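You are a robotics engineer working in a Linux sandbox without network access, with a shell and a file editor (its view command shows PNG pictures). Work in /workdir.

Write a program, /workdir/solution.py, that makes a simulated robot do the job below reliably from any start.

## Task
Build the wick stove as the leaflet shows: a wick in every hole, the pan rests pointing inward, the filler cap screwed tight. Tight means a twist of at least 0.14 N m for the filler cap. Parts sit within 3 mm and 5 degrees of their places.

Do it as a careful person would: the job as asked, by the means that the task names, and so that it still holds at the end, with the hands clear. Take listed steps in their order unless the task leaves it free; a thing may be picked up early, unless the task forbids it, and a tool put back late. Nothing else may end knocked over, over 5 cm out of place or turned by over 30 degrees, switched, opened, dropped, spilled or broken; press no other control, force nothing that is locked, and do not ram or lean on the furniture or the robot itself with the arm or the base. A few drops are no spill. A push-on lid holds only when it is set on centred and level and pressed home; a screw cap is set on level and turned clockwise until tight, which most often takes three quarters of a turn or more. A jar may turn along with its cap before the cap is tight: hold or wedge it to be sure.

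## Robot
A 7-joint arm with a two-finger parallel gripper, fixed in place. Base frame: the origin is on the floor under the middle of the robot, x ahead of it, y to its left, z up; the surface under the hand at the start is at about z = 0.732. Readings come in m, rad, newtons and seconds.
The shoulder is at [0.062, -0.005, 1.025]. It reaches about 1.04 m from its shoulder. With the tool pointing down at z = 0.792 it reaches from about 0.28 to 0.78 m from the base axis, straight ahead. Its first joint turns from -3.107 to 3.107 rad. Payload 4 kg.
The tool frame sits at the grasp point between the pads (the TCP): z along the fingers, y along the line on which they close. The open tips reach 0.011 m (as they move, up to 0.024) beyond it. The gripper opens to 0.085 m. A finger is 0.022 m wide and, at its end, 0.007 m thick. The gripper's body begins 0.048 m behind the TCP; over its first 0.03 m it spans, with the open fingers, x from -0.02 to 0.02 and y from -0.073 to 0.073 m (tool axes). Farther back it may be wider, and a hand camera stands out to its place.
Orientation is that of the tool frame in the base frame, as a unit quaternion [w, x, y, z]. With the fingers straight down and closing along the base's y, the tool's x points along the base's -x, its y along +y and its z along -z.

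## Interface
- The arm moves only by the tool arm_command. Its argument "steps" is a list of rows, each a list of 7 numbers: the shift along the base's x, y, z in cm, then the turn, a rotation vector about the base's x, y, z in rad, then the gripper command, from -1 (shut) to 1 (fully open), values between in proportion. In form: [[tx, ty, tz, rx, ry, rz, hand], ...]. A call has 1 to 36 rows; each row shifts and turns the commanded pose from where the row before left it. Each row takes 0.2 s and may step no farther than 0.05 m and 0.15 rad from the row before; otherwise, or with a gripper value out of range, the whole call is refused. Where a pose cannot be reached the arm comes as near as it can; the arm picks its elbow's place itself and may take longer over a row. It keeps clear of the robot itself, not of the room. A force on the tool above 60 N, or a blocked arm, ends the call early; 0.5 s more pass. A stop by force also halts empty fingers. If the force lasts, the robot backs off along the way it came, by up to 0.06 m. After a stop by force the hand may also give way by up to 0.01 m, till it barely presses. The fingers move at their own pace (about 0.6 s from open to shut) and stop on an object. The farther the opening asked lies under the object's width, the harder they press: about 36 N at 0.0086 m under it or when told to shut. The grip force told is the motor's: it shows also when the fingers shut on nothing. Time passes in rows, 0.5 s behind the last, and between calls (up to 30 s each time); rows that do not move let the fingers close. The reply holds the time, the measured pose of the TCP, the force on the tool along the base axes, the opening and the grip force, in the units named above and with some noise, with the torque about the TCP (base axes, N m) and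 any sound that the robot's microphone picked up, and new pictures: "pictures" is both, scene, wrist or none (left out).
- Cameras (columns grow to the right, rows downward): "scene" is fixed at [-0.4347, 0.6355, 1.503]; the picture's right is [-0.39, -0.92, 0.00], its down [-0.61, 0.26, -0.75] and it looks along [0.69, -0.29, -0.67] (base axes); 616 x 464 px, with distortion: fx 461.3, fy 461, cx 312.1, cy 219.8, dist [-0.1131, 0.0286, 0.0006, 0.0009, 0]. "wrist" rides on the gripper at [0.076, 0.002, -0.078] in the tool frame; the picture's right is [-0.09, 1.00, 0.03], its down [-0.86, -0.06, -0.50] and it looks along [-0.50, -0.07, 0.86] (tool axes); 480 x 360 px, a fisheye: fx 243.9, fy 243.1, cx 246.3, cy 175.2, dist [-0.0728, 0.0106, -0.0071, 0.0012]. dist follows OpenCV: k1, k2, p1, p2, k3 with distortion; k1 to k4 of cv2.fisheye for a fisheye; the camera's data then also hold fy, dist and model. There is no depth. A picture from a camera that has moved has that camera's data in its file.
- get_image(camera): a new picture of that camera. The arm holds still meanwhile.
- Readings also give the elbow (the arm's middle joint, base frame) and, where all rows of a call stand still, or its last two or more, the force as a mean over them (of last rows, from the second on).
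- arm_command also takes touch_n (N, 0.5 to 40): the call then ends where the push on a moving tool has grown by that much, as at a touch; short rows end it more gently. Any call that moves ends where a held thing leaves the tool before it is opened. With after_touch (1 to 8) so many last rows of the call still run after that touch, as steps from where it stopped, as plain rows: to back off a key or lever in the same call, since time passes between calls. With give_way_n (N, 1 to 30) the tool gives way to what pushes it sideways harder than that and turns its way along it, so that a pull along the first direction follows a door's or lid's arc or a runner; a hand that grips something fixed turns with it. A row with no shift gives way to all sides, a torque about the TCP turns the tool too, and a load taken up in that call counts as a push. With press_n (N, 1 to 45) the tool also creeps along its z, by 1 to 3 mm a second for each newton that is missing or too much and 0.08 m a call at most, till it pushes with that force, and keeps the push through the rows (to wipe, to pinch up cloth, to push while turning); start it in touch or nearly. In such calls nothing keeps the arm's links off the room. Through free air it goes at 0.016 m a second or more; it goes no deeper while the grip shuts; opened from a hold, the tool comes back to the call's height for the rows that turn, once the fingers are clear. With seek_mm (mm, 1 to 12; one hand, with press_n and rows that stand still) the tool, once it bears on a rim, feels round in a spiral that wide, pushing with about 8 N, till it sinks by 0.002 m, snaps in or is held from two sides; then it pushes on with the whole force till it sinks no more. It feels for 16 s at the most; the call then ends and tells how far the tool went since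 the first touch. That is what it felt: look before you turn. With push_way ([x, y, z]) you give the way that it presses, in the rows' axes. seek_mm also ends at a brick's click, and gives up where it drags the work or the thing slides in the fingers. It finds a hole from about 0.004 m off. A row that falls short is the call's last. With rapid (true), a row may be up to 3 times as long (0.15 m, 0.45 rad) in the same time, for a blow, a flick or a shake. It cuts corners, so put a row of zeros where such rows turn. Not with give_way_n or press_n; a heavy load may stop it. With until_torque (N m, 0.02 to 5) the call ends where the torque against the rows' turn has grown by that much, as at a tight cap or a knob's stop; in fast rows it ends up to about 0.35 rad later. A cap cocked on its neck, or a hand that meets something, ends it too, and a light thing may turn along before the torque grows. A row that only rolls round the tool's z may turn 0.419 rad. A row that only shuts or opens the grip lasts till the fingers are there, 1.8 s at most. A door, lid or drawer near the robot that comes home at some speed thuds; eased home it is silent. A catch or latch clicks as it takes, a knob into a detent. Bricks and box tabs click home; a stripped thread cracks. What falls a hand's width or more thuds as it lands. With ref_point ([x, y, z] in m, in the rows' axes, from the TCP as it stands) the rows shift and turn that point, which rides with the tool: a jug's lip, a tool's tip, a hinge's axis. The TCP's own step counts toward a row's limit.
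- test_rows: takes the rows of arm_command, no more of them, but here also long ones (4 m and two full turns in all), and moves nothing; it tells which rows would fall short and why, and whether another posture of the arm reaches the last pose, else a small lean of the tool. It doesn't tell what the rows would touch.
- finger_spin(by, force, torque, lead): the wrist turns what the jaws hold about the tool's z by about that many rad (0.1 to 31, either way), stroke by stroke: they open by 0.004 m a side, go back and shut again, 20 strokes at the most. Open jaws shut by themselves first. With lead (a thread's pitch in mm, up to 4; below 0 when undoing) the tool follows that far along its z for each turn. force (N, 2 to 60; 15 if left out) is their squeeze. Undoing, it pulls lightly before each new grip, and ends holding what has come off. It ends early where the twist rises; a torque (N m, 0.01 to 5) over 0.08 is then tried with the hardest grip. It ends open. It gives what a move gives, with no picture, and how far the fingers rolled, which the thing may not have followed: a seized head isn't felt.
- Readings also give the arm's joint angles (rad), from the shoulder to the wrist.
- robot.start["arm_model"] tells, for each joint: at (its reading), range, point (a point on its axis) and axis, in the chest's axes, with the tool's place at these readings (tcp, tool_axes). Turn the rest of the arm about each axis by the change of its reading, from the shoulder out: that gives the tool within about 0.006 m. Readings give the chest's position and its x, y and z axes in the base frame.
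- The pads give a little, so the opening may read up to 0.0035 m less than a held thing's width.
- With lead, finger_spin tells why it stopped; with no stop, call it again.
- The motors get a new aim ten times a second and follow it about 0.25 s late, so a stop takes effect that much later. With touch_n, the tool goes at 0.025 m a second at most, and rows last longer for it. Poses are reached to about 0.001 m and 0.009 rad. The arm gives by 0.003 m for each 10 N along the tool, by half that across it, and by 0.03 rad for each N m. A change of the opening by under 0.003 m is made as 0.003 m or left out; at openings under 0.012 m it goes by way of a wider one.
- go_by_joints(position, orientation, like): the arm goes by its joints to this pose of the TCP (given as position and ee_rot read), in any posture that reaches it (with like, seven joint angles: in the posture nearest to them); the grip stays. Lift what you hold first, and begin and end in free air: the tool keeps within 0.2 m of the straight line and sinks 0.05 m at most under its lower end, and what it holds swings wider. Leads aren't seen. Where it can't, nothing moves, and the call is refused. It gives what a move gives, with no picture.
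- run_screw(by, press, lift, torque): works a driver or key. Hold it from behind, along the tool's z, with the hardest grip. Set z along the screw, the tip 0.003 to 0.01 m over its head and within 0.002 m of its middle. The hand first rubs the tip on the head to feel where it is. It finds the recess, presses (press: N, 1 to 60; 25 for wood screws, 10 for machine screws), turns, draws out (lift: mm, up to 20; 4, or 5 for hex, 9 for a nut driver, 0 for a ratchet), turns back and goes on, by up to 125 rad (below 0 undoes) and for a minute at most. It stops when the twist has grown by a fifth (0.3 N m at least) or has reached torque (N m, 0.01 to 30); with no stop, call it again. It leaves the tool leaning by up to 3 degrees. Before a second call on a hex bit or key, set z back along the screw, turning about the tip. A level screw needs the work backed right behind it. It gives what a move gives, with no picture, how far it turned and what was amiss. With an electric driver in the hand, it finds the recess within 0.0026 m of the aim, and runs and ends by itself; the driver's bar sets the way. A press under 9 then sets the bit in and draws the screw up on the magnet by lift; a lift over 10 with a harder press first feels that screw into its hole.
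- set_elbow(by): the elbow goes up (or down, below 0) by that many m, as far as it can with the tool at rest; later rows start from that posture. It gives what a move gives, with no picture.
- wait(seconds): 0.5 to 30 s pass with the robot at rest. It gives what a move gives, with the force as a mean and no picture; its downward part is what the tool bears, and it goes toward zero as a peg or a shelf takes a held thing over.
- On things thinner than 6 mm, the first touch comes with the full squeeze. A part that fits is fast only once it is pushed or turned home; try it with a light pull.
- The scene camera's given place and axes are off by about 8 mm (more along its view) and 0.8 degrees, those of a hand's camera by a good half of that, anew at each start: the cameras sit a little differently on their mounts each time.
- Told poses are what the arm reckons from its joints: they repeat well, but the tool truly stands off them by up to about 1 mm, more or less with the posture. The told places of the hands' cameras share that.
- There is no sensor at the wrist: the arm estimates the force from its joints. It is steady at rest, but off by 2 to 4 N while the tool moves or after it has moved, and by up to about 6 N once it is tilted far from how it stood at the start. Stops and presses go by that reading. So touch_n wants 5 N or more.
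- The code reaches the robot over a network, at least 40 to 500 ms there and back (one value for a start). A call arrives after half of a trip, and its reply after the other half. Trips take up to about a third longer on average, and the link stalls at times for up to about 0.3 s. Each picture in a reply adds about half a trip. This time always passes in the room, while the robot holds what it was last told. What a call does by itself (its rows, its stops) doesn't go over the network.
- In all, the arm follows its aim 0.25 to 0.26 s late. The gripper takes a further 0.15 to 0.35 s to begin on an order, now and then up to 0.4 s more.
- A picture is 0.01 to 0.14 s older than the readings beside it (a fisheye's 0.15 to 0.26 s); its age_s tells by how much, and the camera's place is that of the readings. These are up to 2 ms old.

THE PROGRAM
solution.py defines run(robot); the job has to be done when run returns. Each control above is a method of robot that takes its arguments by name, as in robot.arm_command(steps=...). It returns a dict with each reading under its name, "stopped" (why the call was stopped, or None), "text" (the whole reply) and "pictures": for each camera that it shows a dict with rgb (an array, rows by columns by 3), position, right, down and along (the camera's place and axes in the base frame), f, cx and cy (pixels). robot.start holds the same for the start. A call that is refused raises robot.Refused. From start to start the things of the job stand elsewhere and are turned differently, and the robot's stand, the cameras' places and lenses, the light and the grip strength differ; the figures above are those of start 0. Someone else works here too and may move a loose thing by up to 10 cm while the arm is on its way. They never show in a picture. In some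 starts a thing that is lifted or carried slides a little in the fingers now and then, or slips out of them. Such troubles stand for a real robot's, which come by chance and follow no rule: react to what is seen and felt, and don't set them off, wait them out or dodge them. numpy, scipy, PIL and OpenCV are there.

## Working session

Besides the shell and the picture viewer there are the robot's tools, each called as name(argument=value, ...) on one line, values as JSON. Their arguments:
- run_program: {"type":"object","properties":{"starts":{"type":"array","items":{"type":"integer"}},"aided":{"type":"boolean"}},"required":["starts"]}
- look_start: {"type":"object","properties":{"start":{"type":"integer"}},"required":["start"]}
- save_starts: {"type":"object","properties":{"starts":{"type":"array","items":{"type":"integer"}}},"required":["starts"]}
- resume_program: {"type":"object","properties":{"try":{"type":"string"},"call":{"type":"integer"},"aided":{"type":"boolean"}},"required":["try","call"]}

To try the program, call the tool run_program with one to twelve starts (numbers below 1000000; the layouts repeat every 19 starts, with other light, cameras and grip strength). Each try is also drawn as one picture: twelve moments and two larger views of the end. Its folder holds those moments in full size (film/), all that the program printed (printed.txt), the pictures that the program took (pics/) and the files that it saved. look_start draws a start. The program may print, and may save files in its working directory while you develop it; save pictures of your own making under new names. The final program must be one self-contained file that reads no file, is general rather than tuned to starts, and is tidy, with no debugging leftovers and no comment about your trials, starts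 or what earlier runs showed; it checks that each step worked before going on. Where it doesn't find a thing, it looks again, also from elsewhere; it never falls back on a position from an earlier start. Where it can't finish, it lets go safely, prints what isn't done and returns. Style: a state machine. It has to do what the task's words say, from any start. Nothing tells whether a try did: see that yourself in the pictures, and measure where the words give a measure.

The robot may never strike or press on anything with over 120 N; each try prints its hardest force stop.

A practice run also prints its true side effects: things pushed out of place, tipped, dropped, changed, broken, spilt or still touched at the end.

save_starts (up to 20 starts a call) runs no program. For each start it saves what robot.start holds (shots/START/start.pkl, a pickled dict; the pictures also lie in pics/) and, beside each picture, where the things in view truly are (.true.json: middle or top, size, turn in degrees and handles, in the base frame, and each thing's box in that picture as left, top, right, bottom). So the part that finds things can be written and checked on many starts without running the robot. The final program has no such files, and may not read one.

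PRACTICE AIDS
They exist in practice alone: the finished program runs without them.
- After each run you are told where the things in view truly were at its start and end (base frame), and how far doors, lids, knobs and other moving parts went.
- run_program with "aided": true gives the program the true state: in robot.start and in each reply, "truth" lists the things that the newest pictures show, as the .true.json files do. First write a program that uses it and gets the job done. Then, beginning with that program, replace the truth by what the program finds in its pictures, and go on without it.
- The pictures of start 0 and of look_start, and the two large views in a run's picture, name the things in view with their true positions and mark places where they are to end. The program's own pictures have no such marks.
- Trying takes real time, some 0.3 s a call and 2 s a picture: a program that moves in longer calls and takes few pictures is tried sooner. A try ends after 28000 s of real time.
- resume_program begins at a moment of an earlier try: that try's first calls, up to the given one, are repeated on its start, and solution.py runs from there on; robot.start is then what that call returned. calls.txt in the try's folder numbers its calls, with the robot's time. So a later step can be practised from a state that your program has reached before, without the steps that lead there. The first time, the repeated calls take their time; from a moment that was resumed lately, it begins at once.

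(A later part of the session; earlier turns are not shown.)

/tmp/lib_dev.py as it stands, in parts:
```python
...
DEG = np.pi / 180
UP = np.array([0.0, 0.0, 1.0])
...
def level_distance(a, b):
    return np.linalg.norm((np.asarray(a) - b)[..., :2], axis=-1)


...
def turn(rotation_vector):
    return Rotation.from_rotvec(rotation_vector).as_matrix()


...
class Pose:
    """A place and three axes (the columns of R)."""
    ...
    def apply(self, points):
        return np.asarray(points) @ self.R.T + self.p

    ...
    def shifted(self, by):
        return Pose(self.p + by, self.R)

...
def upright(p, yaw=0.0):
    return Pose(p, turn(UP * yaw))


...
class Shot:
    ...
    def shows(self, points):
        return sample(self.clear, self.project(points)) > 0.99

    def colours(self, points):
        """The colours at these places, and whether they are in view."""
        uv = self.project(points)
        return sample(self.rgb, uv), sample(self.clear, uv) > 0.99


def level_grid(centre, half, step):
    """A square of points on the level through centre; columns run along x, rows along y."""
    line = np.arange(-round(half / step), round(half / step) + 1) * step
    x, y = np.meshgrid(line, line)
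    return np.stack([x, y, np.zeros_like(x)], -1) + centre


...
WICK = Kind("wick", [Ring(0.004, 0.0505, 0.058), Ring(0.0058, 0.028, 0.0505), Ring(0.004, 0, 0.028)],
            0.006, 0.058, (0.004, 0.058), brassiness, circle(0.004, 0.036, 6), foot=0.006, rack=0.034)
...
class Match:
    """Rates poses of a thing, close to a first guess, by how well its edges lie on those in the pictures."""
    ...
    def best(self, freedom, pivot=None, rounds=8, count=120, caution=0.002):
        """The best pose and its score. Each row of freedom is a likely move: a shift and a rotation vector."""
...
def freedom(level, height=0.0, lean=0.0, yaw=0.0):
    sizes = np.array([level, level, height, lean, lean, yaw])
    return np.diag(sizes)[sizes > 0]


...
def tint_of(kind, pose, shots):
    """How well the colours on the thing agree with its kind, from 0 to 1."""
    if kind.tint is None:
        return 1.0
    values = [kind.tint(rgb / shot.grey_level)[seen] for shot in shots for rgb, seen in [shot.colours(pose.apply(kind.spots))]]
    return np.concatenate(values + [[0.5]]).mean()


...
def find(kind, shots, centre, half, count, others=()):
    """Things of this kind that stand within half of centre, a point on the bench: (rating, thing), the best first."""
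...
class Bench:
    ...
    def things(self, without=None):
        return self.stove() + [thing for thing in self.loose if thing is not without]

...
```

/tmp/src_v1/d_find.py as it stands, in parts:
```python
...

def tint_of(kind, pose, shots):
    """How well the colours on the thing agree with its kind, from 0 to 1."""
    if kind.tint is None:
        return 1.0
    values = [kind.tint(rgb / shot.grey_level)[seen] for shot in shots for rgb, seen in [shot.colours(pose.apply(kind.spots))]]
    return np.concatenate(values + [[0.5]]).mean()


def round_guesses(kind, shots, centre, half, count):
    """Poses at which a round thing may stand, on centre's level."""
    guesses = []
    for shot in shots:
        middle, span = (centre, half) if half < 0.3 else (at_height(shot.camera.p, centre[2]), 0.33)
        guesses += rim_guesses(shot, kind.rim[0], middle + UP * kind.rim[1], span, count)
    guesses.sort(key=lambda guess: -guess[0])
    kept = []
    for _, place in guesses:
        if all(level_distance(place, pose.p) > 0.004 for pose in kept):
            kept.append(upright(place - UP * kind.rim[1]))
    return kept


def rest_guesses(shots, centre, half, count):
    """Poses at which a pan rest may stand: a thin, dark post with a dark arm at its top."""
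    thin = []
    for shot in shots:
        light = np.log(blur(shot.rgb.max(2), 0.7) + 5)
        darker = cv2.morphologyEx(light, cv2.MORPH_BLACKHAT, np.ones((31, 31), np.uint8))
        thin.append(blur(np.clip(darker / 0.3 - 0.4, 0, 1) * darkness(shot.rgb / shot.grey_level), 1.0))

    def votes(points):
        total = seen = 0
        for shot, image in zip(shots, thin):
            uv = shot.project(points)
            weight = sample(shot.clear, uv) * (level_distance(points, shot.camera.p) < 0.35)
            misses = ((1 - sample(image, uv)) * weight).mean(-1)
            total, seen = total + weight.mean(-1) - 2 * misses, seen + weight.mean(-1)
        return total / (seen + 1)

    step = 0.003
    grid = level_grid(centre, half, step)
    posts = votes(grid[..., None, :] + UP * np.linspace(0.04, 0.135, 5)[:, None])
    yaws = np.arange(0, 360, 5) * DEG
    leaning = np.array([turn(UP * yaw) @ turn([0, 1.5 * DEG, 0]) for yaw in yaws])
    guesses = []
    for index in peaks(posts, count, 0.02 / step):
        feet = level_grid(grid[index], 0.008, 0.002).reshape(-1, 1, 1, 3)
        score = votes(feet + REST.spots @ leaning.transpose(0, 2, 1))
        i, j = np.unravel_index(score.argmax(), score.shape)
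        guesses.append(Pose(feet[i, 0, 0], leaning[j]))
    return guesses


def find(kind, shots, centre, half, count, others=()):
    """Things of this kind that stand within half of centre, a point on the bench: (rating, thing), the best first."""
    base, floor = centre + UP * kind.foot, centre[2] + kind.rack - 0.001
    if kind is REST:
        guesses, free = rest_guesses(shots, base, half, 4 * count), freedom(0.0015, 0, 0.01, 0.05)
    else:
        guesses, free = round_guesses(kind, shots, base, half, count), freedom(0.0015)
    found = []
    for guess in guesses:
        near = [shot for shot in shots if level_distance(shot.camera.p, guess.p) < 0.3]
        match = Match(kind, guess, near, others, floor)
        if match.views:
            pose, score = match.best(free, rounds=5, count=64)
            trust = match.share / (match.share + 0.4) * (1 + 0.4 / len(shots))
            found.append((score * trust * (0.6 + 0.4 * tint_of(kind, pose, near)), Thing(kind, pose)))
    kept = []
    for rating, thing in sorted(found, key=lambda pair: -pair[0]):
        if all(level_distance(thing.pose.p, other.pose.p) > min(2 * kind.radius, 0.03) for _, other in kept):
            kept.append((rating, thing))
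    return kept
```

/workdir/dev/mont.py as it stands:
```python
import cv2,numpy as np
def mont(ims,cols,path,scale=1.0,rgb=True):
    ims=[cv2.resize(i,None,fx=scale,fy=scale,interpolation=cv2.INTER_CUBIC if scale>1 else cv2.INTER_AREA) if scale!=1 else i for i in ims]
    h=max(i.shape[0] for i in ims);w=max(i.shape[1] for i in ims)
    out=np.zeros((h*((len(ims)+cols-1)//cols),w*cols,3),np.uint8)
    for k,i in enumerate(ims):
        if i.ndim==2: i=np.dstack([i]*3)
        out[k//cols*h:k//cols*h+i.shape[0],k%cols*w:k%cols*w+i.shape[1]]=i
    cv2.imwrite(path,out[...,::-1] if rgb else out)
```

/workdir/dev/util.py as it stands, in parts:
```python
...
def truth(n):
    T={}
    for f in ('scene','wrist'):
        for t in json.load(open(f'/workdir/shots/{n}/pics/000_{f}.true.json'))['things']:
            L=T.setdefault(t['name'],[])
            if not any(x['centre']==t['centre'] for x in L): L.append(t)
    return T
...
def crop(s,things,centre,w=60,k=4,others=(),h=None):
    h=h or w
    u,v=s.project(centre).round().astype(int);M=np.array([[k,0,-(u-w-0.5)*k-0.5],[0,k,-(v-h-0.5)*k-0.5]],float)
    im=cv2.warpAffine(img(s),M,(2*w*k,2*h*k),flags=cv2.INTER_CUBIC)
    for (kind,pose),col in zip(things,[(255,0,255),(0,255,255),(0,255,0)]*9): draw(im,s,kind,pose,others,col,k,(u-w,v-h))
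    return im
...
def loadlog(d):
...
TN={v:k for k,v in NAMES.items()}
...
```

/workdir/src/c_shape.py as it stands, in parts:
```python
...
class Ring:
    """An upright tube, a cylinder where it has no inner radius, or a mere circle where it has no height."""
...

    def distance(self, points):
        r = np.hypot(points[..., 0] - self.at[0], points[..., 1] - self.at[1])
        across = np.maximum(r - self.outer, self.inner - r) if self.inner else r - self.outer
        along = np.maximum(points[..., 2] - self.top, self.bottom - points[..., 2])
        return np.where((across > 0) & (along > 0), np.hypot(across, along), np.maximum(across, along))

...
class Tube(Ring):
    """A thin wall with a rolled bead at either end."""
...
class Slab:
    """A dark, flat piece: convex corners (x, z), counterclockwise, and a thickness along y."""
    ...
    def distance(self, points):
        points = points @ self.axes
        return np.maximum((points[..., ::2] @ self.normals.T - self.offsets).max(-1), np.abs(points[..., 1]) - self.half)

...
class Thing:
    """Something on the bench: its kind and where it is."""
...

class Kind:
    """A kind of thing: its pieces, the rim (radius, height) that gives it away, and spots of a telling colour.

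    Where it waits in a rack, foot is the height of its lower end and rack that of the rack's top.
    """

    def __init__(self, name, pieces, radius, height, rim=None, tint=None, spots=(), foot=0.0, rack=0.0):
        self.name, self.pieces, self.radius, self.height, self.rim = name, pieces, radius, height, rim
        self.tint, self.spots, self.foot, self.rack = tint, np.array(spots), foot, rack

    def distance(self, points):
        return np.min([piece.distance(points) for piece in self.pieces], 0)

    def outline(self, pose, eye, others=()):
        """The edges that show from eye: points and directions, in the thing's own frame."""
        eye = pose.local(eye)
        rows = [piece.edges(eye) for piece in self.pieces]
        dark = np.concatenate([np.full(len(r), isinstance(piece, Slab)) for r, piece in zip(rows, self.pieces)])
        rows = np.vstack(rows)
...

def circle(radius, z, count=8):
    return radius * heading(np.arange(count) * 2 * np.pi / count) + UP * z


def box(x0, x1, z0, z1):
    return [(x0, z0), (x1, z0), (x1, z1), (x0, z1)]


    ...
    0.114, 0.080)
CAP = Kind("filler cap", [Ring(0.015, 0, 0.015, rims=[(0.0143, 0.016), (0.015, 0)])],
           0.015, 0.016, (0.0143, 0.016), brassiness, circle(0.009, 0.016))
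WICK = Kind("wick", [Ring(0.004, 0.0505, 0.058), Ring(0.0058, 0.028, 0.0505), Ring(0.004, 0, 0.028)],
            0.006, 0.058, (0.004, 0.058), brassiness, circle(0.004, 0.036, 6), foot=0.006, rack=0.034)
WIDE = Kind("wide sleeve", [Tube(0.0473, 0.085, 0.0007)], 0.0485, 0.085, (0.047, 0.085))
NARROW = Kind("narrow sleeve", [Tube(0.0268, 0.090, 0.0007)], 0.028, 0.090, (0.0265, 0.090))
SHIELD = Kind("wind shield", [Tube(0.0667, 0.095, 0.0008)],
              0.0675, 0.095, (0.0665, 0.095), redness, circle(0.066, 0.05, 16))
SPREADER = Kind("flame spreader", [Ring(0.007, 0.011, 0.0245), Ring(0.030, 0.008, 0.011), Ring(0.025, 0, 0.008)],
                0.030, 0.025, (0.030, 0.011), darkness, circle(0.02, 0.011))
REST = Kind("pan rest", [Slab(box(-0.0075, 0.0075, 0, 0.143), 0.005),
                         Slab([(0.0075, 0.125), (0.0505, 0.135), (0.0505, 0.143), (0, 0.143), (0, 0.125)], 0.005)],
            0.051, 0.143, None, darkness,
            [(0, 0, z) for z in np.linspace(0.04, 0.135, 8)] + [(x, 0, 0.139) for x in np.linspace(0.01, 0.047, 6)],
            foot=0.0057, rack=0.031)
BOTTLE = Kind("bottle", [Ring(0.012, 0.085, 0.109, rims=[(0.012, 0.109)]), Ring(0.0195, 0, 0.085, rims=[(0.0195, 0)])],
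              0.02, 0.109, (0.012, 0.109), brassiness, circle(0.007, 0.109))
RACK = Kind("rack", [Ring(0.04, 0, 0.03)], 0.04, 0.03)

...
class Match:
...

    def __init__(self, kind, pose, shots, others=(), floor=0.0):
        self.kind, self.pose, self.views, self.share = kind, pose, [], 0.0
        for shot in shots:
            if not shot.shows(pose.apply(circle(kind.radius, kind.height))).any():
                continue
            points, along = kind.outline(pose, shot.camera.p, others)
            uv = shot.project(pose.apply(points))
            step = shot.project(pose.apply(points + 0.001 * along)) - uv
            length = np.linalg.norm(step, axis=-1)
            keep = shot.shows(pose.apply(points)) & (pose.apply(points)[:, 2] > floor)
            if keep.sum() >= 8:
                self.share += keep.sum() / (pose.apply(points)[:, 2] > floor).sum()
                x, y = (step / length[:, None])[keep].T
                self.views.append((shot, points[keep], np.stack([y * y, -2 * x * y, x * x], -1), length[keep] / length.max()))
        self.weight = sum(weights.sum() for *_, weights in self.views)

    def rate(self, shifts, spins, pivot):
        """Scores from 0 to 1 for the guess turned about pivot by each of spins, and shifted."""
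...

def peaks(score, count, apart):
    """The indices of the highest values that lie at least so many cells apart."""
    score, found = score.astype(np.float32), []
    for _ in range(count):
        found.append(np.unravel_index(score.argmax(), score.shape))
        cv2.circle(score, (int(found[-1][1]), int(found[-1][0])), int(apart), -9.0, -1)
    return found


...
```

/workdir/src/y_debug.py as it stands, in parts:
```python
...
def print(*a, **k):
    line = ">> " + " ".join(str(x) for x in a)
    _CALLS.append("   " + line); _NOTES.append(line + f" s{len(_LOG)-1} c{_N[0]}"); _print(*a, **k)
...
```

```bash
cd /workdir && grep "survey wick" runs/012_start36/notes.txt; for k in "wick" "filler cap" "flame spreader" "pan rest" "narrow sleeve" "wide sleeve" "wind shield"; do echo -n "$k: "; grep -h "^filler cap: survey $k" runs/01[12]_*/notes.txt | sed 's/.* c[0-9]* //' | awk '{print $1}' | sort -n | head -12 | tr '\n' ' '; echo; done; python3 - <<'E'
import sys;sys.path.insert(0,'dev')
from util import *
L=loadlog('runs/012_start36')
p=upright([0.183,0.579,0.732])
ims=[crop(s,[],p.apply(UP*0.04),w=60,k=3) for s in L[12:16]]+[crop(s,[],p.apply(UP*0.04),w=60,k=3) for s in L[63:67]]
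mont(ims,4,'/tmp/a.png')
for sh in (L[8:16],L[59:67]):
    near=[s for s in sh if level_distance(s.camera.p,p.p)<0.3]
    m=Match(WICK,p,near,(),0.726+0.033);q,sc=m.best(freedom(0.0015));print(sc,m.share,tint_of(WICK,q,near))
    print([(round(r,2),t.pose.p[:2].round(3)) for r,t in find(WICK,sh,L[20].things[0].pose.p,0.55,11 if sh[0] is L[8] else 4)[:10]])
E
```

```text
filler cap: survey wick s15 c34 0.39 err -0.5 -1.8 -0.6 tilt 0.0/0
filler cap: survey wick s15 c34 0.38 err -1.2 -1.5 -0.6 tilt 0.0/0
filler cap: survey wick s15 c34 0.37 err -1.3 -0.7 -0.6 tilt 0.0/0
filler cap: survey wick s15 c34 0.37 err -0.8 -1.5 -0.6 tilt 0.0/0
filler cap: survey wick s15 c34 0.37 err -1.4 -0.9 -0.6 tilt 0.0/0
filler cap: survey wick s15 c34 0.36 err -1.2 -1.3 -0.6 tilt 0.0/0
filler cap: survey wick s15 c34 0.33 err -1.7 -0.1 -0.6 tilt 0.0/0
wick 8: survey wick s66 c254 0.26 err -33.5 20.3 -0.6 tilt 0.0/0
wick: 0.27 0.29 0.29 0.32 0.32 0.33 0.33 0.33 0.33 0.34 0.34 0.34 
filler cap: 0.38 0.47 0.47 0.48 0.49 0.50 0.50 0.52 0.52 0.52 0.52 0.53 
flame spreader: 0.43 0.47 0.49 0.49 0.53 0.54 0.54 0.55 0.56 0.57 0.58 0.58 
pan rest: 0.52 0.53 0.53 0.54 0.55 0.55 0.55 0.56 0.56 0.56 0.57 0.58 
narrow sleeve: 0.44 0.45 0.45 0.46 0.46 0.46 0.47 0.49 0.49 0.50 0.51 0.51 
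wide sleeve: 0.49 0.52 0.52 0.53 0.54 0.54 0.55 0.55 0.56 0.56 0.56 0.57 
wind shield: 0.51 0.53 0.54 0.54 0.55 0.55 0.55 0.55 0.56 0.56 0.56 0.56 
0.4580264019002139 3.0 0.5348066624842192
[(0.39, array([0.208, 0.614])), (0.38, array([0.215, 0.556])), (0.37, array([0.273, 0.569])), (0.37, array([0.24 , 0.592])), (0.37, array([0.175, 0.637])), (0.36, array([0.248, 0.533])), (0.33, array([0.149, 0.602])), (0.26, array([0.761, 0.199])), (0.24, array([0.443, 0.475])), (0.21, array([0.506, 0.502]))]
0.4824159233539449 3.0 0.5332977395308646
[(0.26, array([0.15 , 0.599])), (0.26, array([0.76 , 0.199])), (0.21, array([0.274, 0.566])), (0.21, array([0.173, 0.633])), (0.19, array([0.504, 0.519])), (0.18, array([0.433, 0.501])), (0.18, array([0.464, 0.558])), (0.17, array([0.221, 0.553])), (0.17, array([0.492, 0.549])), (0.16, array([0.244, 0.587]))]
```

View /tmp/a.png

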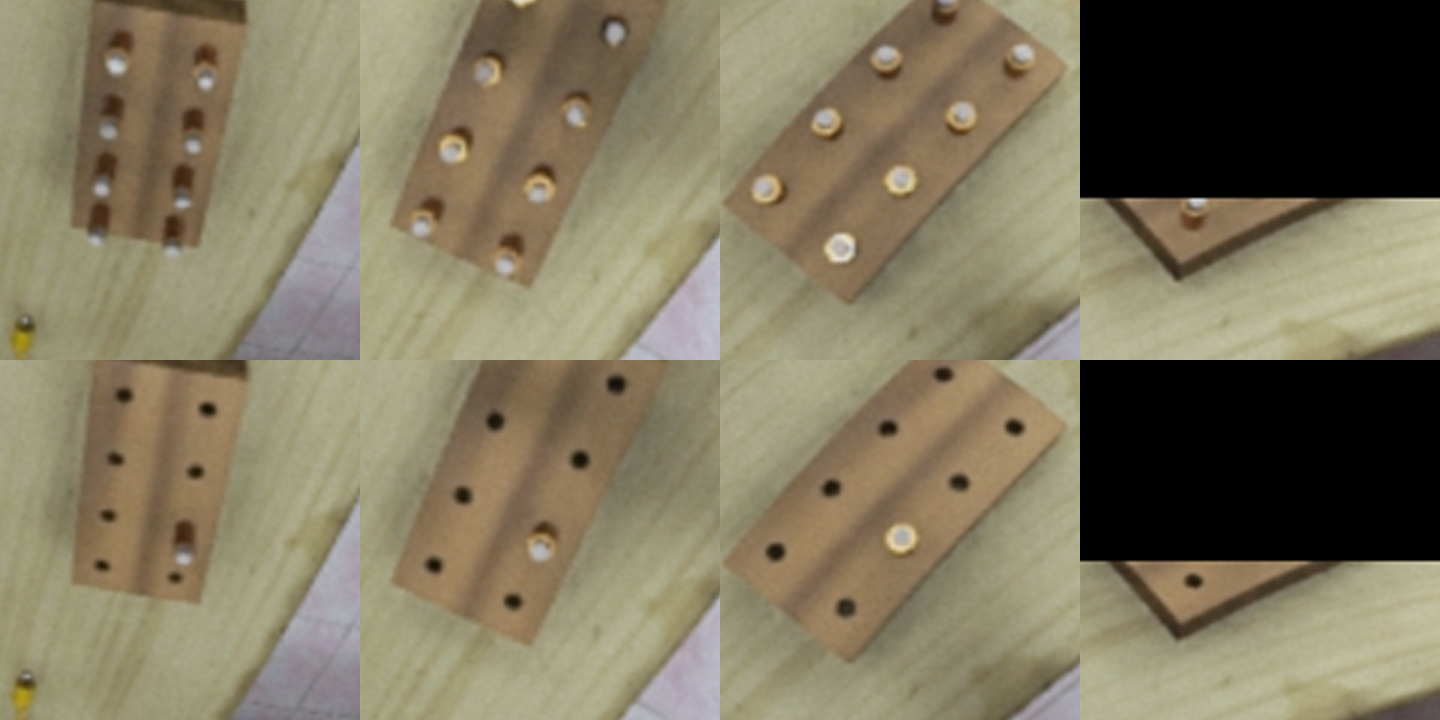

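```bash
cd /workdir && cat > dev/ed.py <<'E'
def sub(f,a,b):
    f='/workdir/src/'+f;s=open(f).read();assert s.count(a)==1,(f,s.count(a),a);open(f,'w').write(s.replace(a,b))
def between(f,a,b,new):
    f='/workdir/src/'+f;s=open(f).read();i=s.index(a);j=s.index(b,i) if b else len(s);open(f,'w').write(s[:i]+new+s[j:])
E
python3 - <<'E'
import sys;sys.path.insert(0,'dev')
from ed import *
f='c_shape.py'
between(f,'class Kind:','    def distance(self, points):\n        return np.min','''class Kind:
    """A kind of thing: its pieces, its size, and tints: pairs of a colour test and spots that should pass it.

    Where it waits in a rack, foot is the height of its lower end and rack that of the rack's top.
    """

    def __init__(self, name, pieces, radius, height, tints=(), foot=0.0, rack=0.0):
        self.name, self.pieces, self.radius, self.height = name, pieces, radius, height
        self.tints, self.foot, self.rack = tints, foot, rack

''')
sub(f,'''def circle(radius''','''def paleness(rgb):
    return np.clip((rgb.min(-1) - 0.45) / 0.25, 0, 1) * np.clip((rgb.min(-1) / (rgb.max(-1) + 0.02) - 0.6) / 0.15, 0, 1)


def circle(radius''')
between(f,'CAP = Kind(','RACK = Kind','''CAP = Kind("filler cap", [Ring(0.015, 0, 0.015, rims=[(0.0143, 0.016), (0.015, 0)])],
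           0.015, 0.016, [(brassiness, circle(0.008, 0.014))])
WICK = Kind("wick", [Ring(0.004, 0.0505, 0.058), Ring(0.0058, 0.028, 0.0505), Ring(0.004, 0, 0.028)],
            0.0058, 0.058, [(brassiness, circle(0.004, 0.036, 6)), (paleness, circle(0.001, 0.057, 3))], foot=0.006, rack=0.034)
WIDE = Kind("wide sleeve", [Tube(0.0473, 0.085, 0.0007)], 0.048, 0.085)
NARROW = Kind("narrow sleeve", [Tube(0.0268, 0.090, 0.0007)], 0.028, 0.090)
SHIELD = Kind("wind shield", [Tube(0.0667, 0.095, 0.0008)], 0.0675, 0.095, [(redness, circle(0.066, 0.05, 16))])
SPREADER = Kind("flame spreader", [Ring(0.007, 0.011, 0.0245), Ring(0.030, 0.008, 0.011), Ring(0.025, 0, 0.008)],
                0.030, 0.025, [(darkness, circle(0.02, 0.011))])
REST_SPOTS = np.array([(0, 0, z) for z in np.linspace(0.04, 0.135, 8)] + [(x, 0, 0.139) for x in np.linspace(0.01, 0.047, 6)])
REST = Kind("pan rest", [Slab(box(-0.0075, 0.0075, 0, 0.143), 0.005),
                         Slab([(0.0075, 0.125), (0.0505, 0.135), (0.0505, 0.143), (0, 0.143), (0, 0.125)], 0.005)],
            0.051, 0.143, [(darkness, REST_SPOTS)], foot=0.0057, rack=0.031)
BOTTLE = Kind("bottle", [Ring(0.012, 0.085, 0.109, rims=[(0.012, 0.109)]), Ring(0.0195, 0, 0.085, rims=[(0.0195, 0)])],
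              0.02, 0.109, [(brassiness, circle(0.007, 0.109))])
''')
sub(f,'''others=(), floor=0.0):
        self.kind''','''others=(), floor=0.0, most=1000):
        self.kind''')
sub(f,'''            if not shot.shows(pose.apply(circle(kind.radius, kind.height))).any():
                continue
            points, along = kind.outline(pose, shot.camera.p, others)
            uv =''','''            if not shot.shows(pose.apply([circle(kind.radius, z) for z in (0, kind.height)])).any():
                continue
            points, along = kind.outline(pose, shot.camera.p, others)
            above = np.flatnonzero(pose.apply(points)[:, 2] > floor)
            chosen = above[np.linspace(0, len(above) - 1, min(len(above), most)).astype(int)]
            points, along = points[chosen], along[chosen]
            uv =''')
sub(f,'''            keep = shot.shows(pose.apply(points)) & (pose.apply(points)[:, 2] > floor)
''','''            keep = shot.shows(pose.apply(points))
''')
sub(f,'keep.sum() / (pose.apply(points)[:, 2] > floor).sum()','keep.mean()')
between(f,'def peaks(',None,'')
f='d_find.py'
between(f,'def tint_of','def rest_guesses','''def tint_of(kind, pose, shots):
    """How well the colours on the thing agree with its kind, from 0 to 1."""
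    def agreement(test, spots):
        values = [test(rgb / shot.grey_level)[seen] for shot in shots for rgb, seen in [shot.colours(pose.apply(spots))]]
        return np.concatenate(values + [[0.5]]).mean()
    return min((agreement(*tint) for tint in kind.tints), default=1.0)


def peaks(score, count, apart):
    """The indices of the highest values that lie at least so many cells apart."""
    score, found = score.astype(np.float32), []
    for _ in range(count):
        found.append(np.unravel_index(score.argmax(), score.shape))
        cv2.circle(score, (int(found[-1][1]), int(found[-1][0])), int(apart), -9.0, -1)
    return found


def lying_poses(kind, step):
    """The ways in which a part may lie on its side over the origin, at turns a step apart."""
    sides, lift = ([(90, 0, 0), (-90, 0, 0)], 0.0025) if kind is REST else ([(0, -90, 0)], kind.radius)
    axes = [turn(UP * yaw) @ turn(np.array(side) * DEG) for side in sides for yaw in np.arange(0, 2 * np.pi, step)]
    return [Pose(UP * lift - R[:, 2] * kind.height / 2, R) for R in axes]


def nearest_shots(shots, point, count):
    near = [shot for shot in shots if level_distance(shot.camera.p, point) < 0.3 and shot.shows(point)]
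    return sorted(near, key=lambda shot: level_distance(shot.tool.p, point))[:count]


def scan(kind, poses, shots, centre, half, floor, count):
    """Slides each of the poses over the level through centre, tile by tile, and keeps the best fits."""
    step = 0.002 if len(poses) == 1 else 0.003
    shifts, guesses = level_grid(np.zeros(3), 0.04, step), []
    for tile in level_grid(centre, half, 0.08).reshape(-1, 3):
        near = nearest_shots(shots, tile, 3 if len(poses) == 1 else 2)
        for pose in poses if near else []:
            match = Match(kind, pose.shifted(tile), near, floor=floor, most=40)
            scores = match.rate(shifts.reshape(-1, 3), np.eye(3)[None], tile).reshape(shifts.shape[:2]) * match.trust
            guesses += [(scores[i], match.pose.shifted(shifts[i])) for i in peaks(scores, 1 + 6 // len(poses), 0.01 / step)]
    return [pose for _, pose in sorted(guesses, key=lambda guess: -guess[0])[:count]]


''')
sub(f,'REST.spots','REST_SPOTS')
between(f,'def find(',None,'''def find(kind, shots, centre, half, count, lying=False):
    """Things of this kind on the level through centre and within half of it: (rating, thing), the best first."""
    floor = centre[2] + (0 if lying else kind.rack) - 0.001
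    if lying:
        guesses = scan(kind, lying_poses(kind, min(0.012 / kind.height, 0.2)), shots, centre, half, floor, 60)
        free = freedom(0.0015, 0.001, 0.02, 0.05)
    elif kind is REST:
        guesses, free = rest_guesses(shots, centre + UP * kind.foot, half, 24), freedom(0.0015, 0, 0.01, 0.05)
    else:
        guesses, free = scan(kind, [Pose(UP * kind.foot)], shots, centre, half, floor, 20 + 5 * count), freedom(0.0015)
    found = []
    for guess in guesses:
        middle = Thing(kind, guess).middle
        near = nearest_shots(shots, middle, 5)
        match = Match(kind, guess, near, floor=floor)
        pose, score = match.best(free, middle, rounds=6, count=64)
        found.append((score * match.trust * (0.6 + 0.4 * tint_of(kind, pose, near)), Thing(kind, pose)))
    kept = []
    for rating, thing in sorted(found, key=lambda pair: -pair[0]):
        if all(level_distance(thing.middle, other.middle) > min(2 * kind.radius, 0.03) for _, other in kept):
            kept.append((rating, thing))
    return kept
''')
sub('c_shape.py','''for *_, weights in self.views)
''','''for *_, weights in self.views)
        self.trust = share / (share + 0.4)
''')
sub('c_shape.py','self.kind, self.pose, self.views, self.share = kind, pose, [], 0.0','self.pose, self.views, share = pose, [], 0.0')
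sub('c_shape.py','self.share +=','share +=')
E
cat > dev/t23.py <<'E'
from util import *
for d in sys.argv[1:]:
    L=loadlog(d);sh=[s for s in L if s.tag.startswith('survey')];sh=[s for s in sh if s.r['call']<sh[0].r['call']+2*int(__import__('os').environ.get('N',8))-1]
    T=truth(int(d.split('start')[1])%19);tank=sh[-1].things[0].pose;o=d[-2:];t0=time.time()
    for k,n in ((WICK,8),(CAP,1),(SPREADER,1),(NARROW,1),(WIDE,1),(SHIELD,1),(REST,3),(BOTTLE,3)):
        F=[(r,t) for r,t in find(k,sh,tank.p,0.6,n) if level_distance(t.pose.p,tank.p)>0.1]
        if TN.get(k) in T:
            ok=[min(level_distance(t.pose.apply([0.0215*(k is REST),0,k.height/2]),np.array(u['centre'])) for u in T[TN[k]])<0.004 for r,t in F]
            g=[r for (r,t),x in zip(F,ok) if x];b=[r for (r,t),x in zip(F,ok) if not x]
            o+=f" {k.name[:3]} {min(g,default=0):.2f}/{max(b,default=0):.2f}"+("" if len(g)==n else f" ONLY{len(g)}")
        else: o+=f" {k.name[:3]} "+",".join(f"{r:.2f}" for r,t in F[:n+2])
    print(o,round(time.time()-t0),flush=True)
E
export OMP_NUM_THREADS=1; (python3 dev/t23.py runs/012_start{36,22,23,27,29} & python3 dev/t23.py runs/012_start{31,32,33,40,44}; wait) 2>&1 | tail -12
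```

```text
36 wic 0.32/0.21 fil 0.51,0.26,0.26 fla 0.47/0.31 nar 0.48/0.25 wid 0.53/0.24 win 0.50/0.15 pan 0.60/0.23 bot 0.47,0.43,0.39,0.18,0.18 21
31 wic 0.37/0.18 fil 0.30,0.29,0.26 fla 0.51/0.31 nar 0.50/0.25 wid 0.55/0.28 win 0.55/0.12 pan 0.53/0.30 bot 0.43,0.43,0.41,0.21,0.19 23
22 wic 0.36/0.16 fil 0.50,0.30,0.27 fla 0.56/0.34 nar 0.50/0.23 wid 0.53/0.21 win 0.53/0.13 pan 0.55/0.28 bot 0.45,0.43,0.39,0.18,0.16 22
32 wic 0.33/0.18 fil 0.50,0.26,0.24 fla 0.54/0.33 nar 0.45/0.24 wid 0.51/0.20 win 0.54/0.13 pan 0.55/0.41 bot 0.46,0.40,0.37,0.16,0.15 21
23 wic 0.38/0.18 fil 0.54,0.32,0.28 fla 0.47/0.29 nar 0.53/0.27 wid 0.55/0.26 win 0.50/0.12 pan 0.59/0.24 bot 0.50,0.47,0.45,0.19,0.18 20
33 wic 0.35/0.19 fil 0.46,0.30,0.29 fla 0.60/0.32 nar 0.53/0.26 wid 0.57/0.22 win 0.59/0.16 pan 0.57/0.19 bot 0.47,0.42,0.39,0.21,0.21 22
27 wic 0.32/0.19 fil 0.45,0.31,0.23 fla 0.58/0.36 nar 0.50/0.24 wid 0.52/0.22 win 0.54/0.13 pan 0.62/0.35 bot 0.48,0.44,0.41,0.22,0.19 19
40 wic 0.28/0.18 fil 0.60,0.26,0.24 fla 0.58/0.32 nar 0.52/0.27 wid 0.53/0.24 win 0.54/0.13 pan 0.63/0.22 bot 0.47,0.43,0.41,0.18,0.18 18
29 wic 0.30/0.17 fil 0.58,0.24,0.23 fla 0.53/0.24 nar 0.44/0.29 wid 0.57/0.23 win 0.53/0.14 pan 0.58/0.36 bot 0.44,0.42,0.34,0.16,0.16 21
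44 wic 0.30/0.18 fil 0.37,0.27,0.25 fla 0.56/0.39 nar 0.49/0.29 wid 0.54/0.25 win 0.55/0.15 pan 0.59/0.38 bot 0.44,0.40,0.40,0.18,0.17 21
```

```bash
cd /workdir && cat > dev/t24.py <<'E'
from util import *
ims=[]
for d in sys.argv[2:]:
    L=loadlog(d);sh=[s for s in L if s.tag.startswith('survey')][-8:]
    tank=sh[-1].things[0].pose;t0=time.time()
    T=[t for s in sh for t in s.r['truth'] if t['name']=='pan rest' and t['tilt']>15]
    if not T: print(d,'none');continue
    t=T[0];c=np.array(t['centre'])
    F=find(REST,sh,tank.p,0.45,1,True)
    print(d[-2:],(c-tank.p).round(3),t['tilt'],[(round(r,2),round(np.linalg.norm(x.pose.apply([0.0215,0,0.0715])-c)*1000,1)) for r,x in F[:4]],round(time.time()-t0),flush=True)
    s=nearest_shots(sh,c,1)
    if s: ims.append(crop(s[0],[(REST,F[0][1].pose)],c,w=80,k=2))
mont(ims,4,sys.argv[1])
E
export OMP_NUM_THREADS=1; (python3 dev/t24.py /tmp/a.png runs/011_start{1,2,4,5} & python3 dev/t24.py /tmp/b.png runs/011_start{9,16} runs/012_start22; wait) 2>&1 | tail -12; python3 -c "
import cv2,sys;sys.path.insert(0,'dev');from mont import mont
mont([cv2.imread('/tmp/a.png'),cv2.imread('/tmp/b.png')],1,'/tmp/a.png',rgb=False)"
```

```text
t1 [0.011 0.201 0.002] 90 [(0.67, 1.9), (0.34, 644.7), (0.34, 798.5), (0.33, 696.7)] 157
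t9 [0.133 0.045 0.003] 90 [(0.66, 3.7), (0.3, 505.8), (0.29, 558.2), (0.29, 2.8)] 157
runs/011_start2 none
runs/011_start4 none
t5 [0.011 0.162 0.002] 90 [(0.6, 1.6), (0.31, 54.3), (0.3, 345.6), (0.29, 617.9)] 173
16 [0.108 0.011 0.003] 90 [(0.53, 2.0), (0.35, 61.2), (0.32, 490.2), (0.3, 500.6)] 177
22 [ 0.192 -0.023  0.002] 90 [(0.7, 1.8), (0.35, 102.6), (0.35, 59.7), (0.34, 422.6)] 160
```

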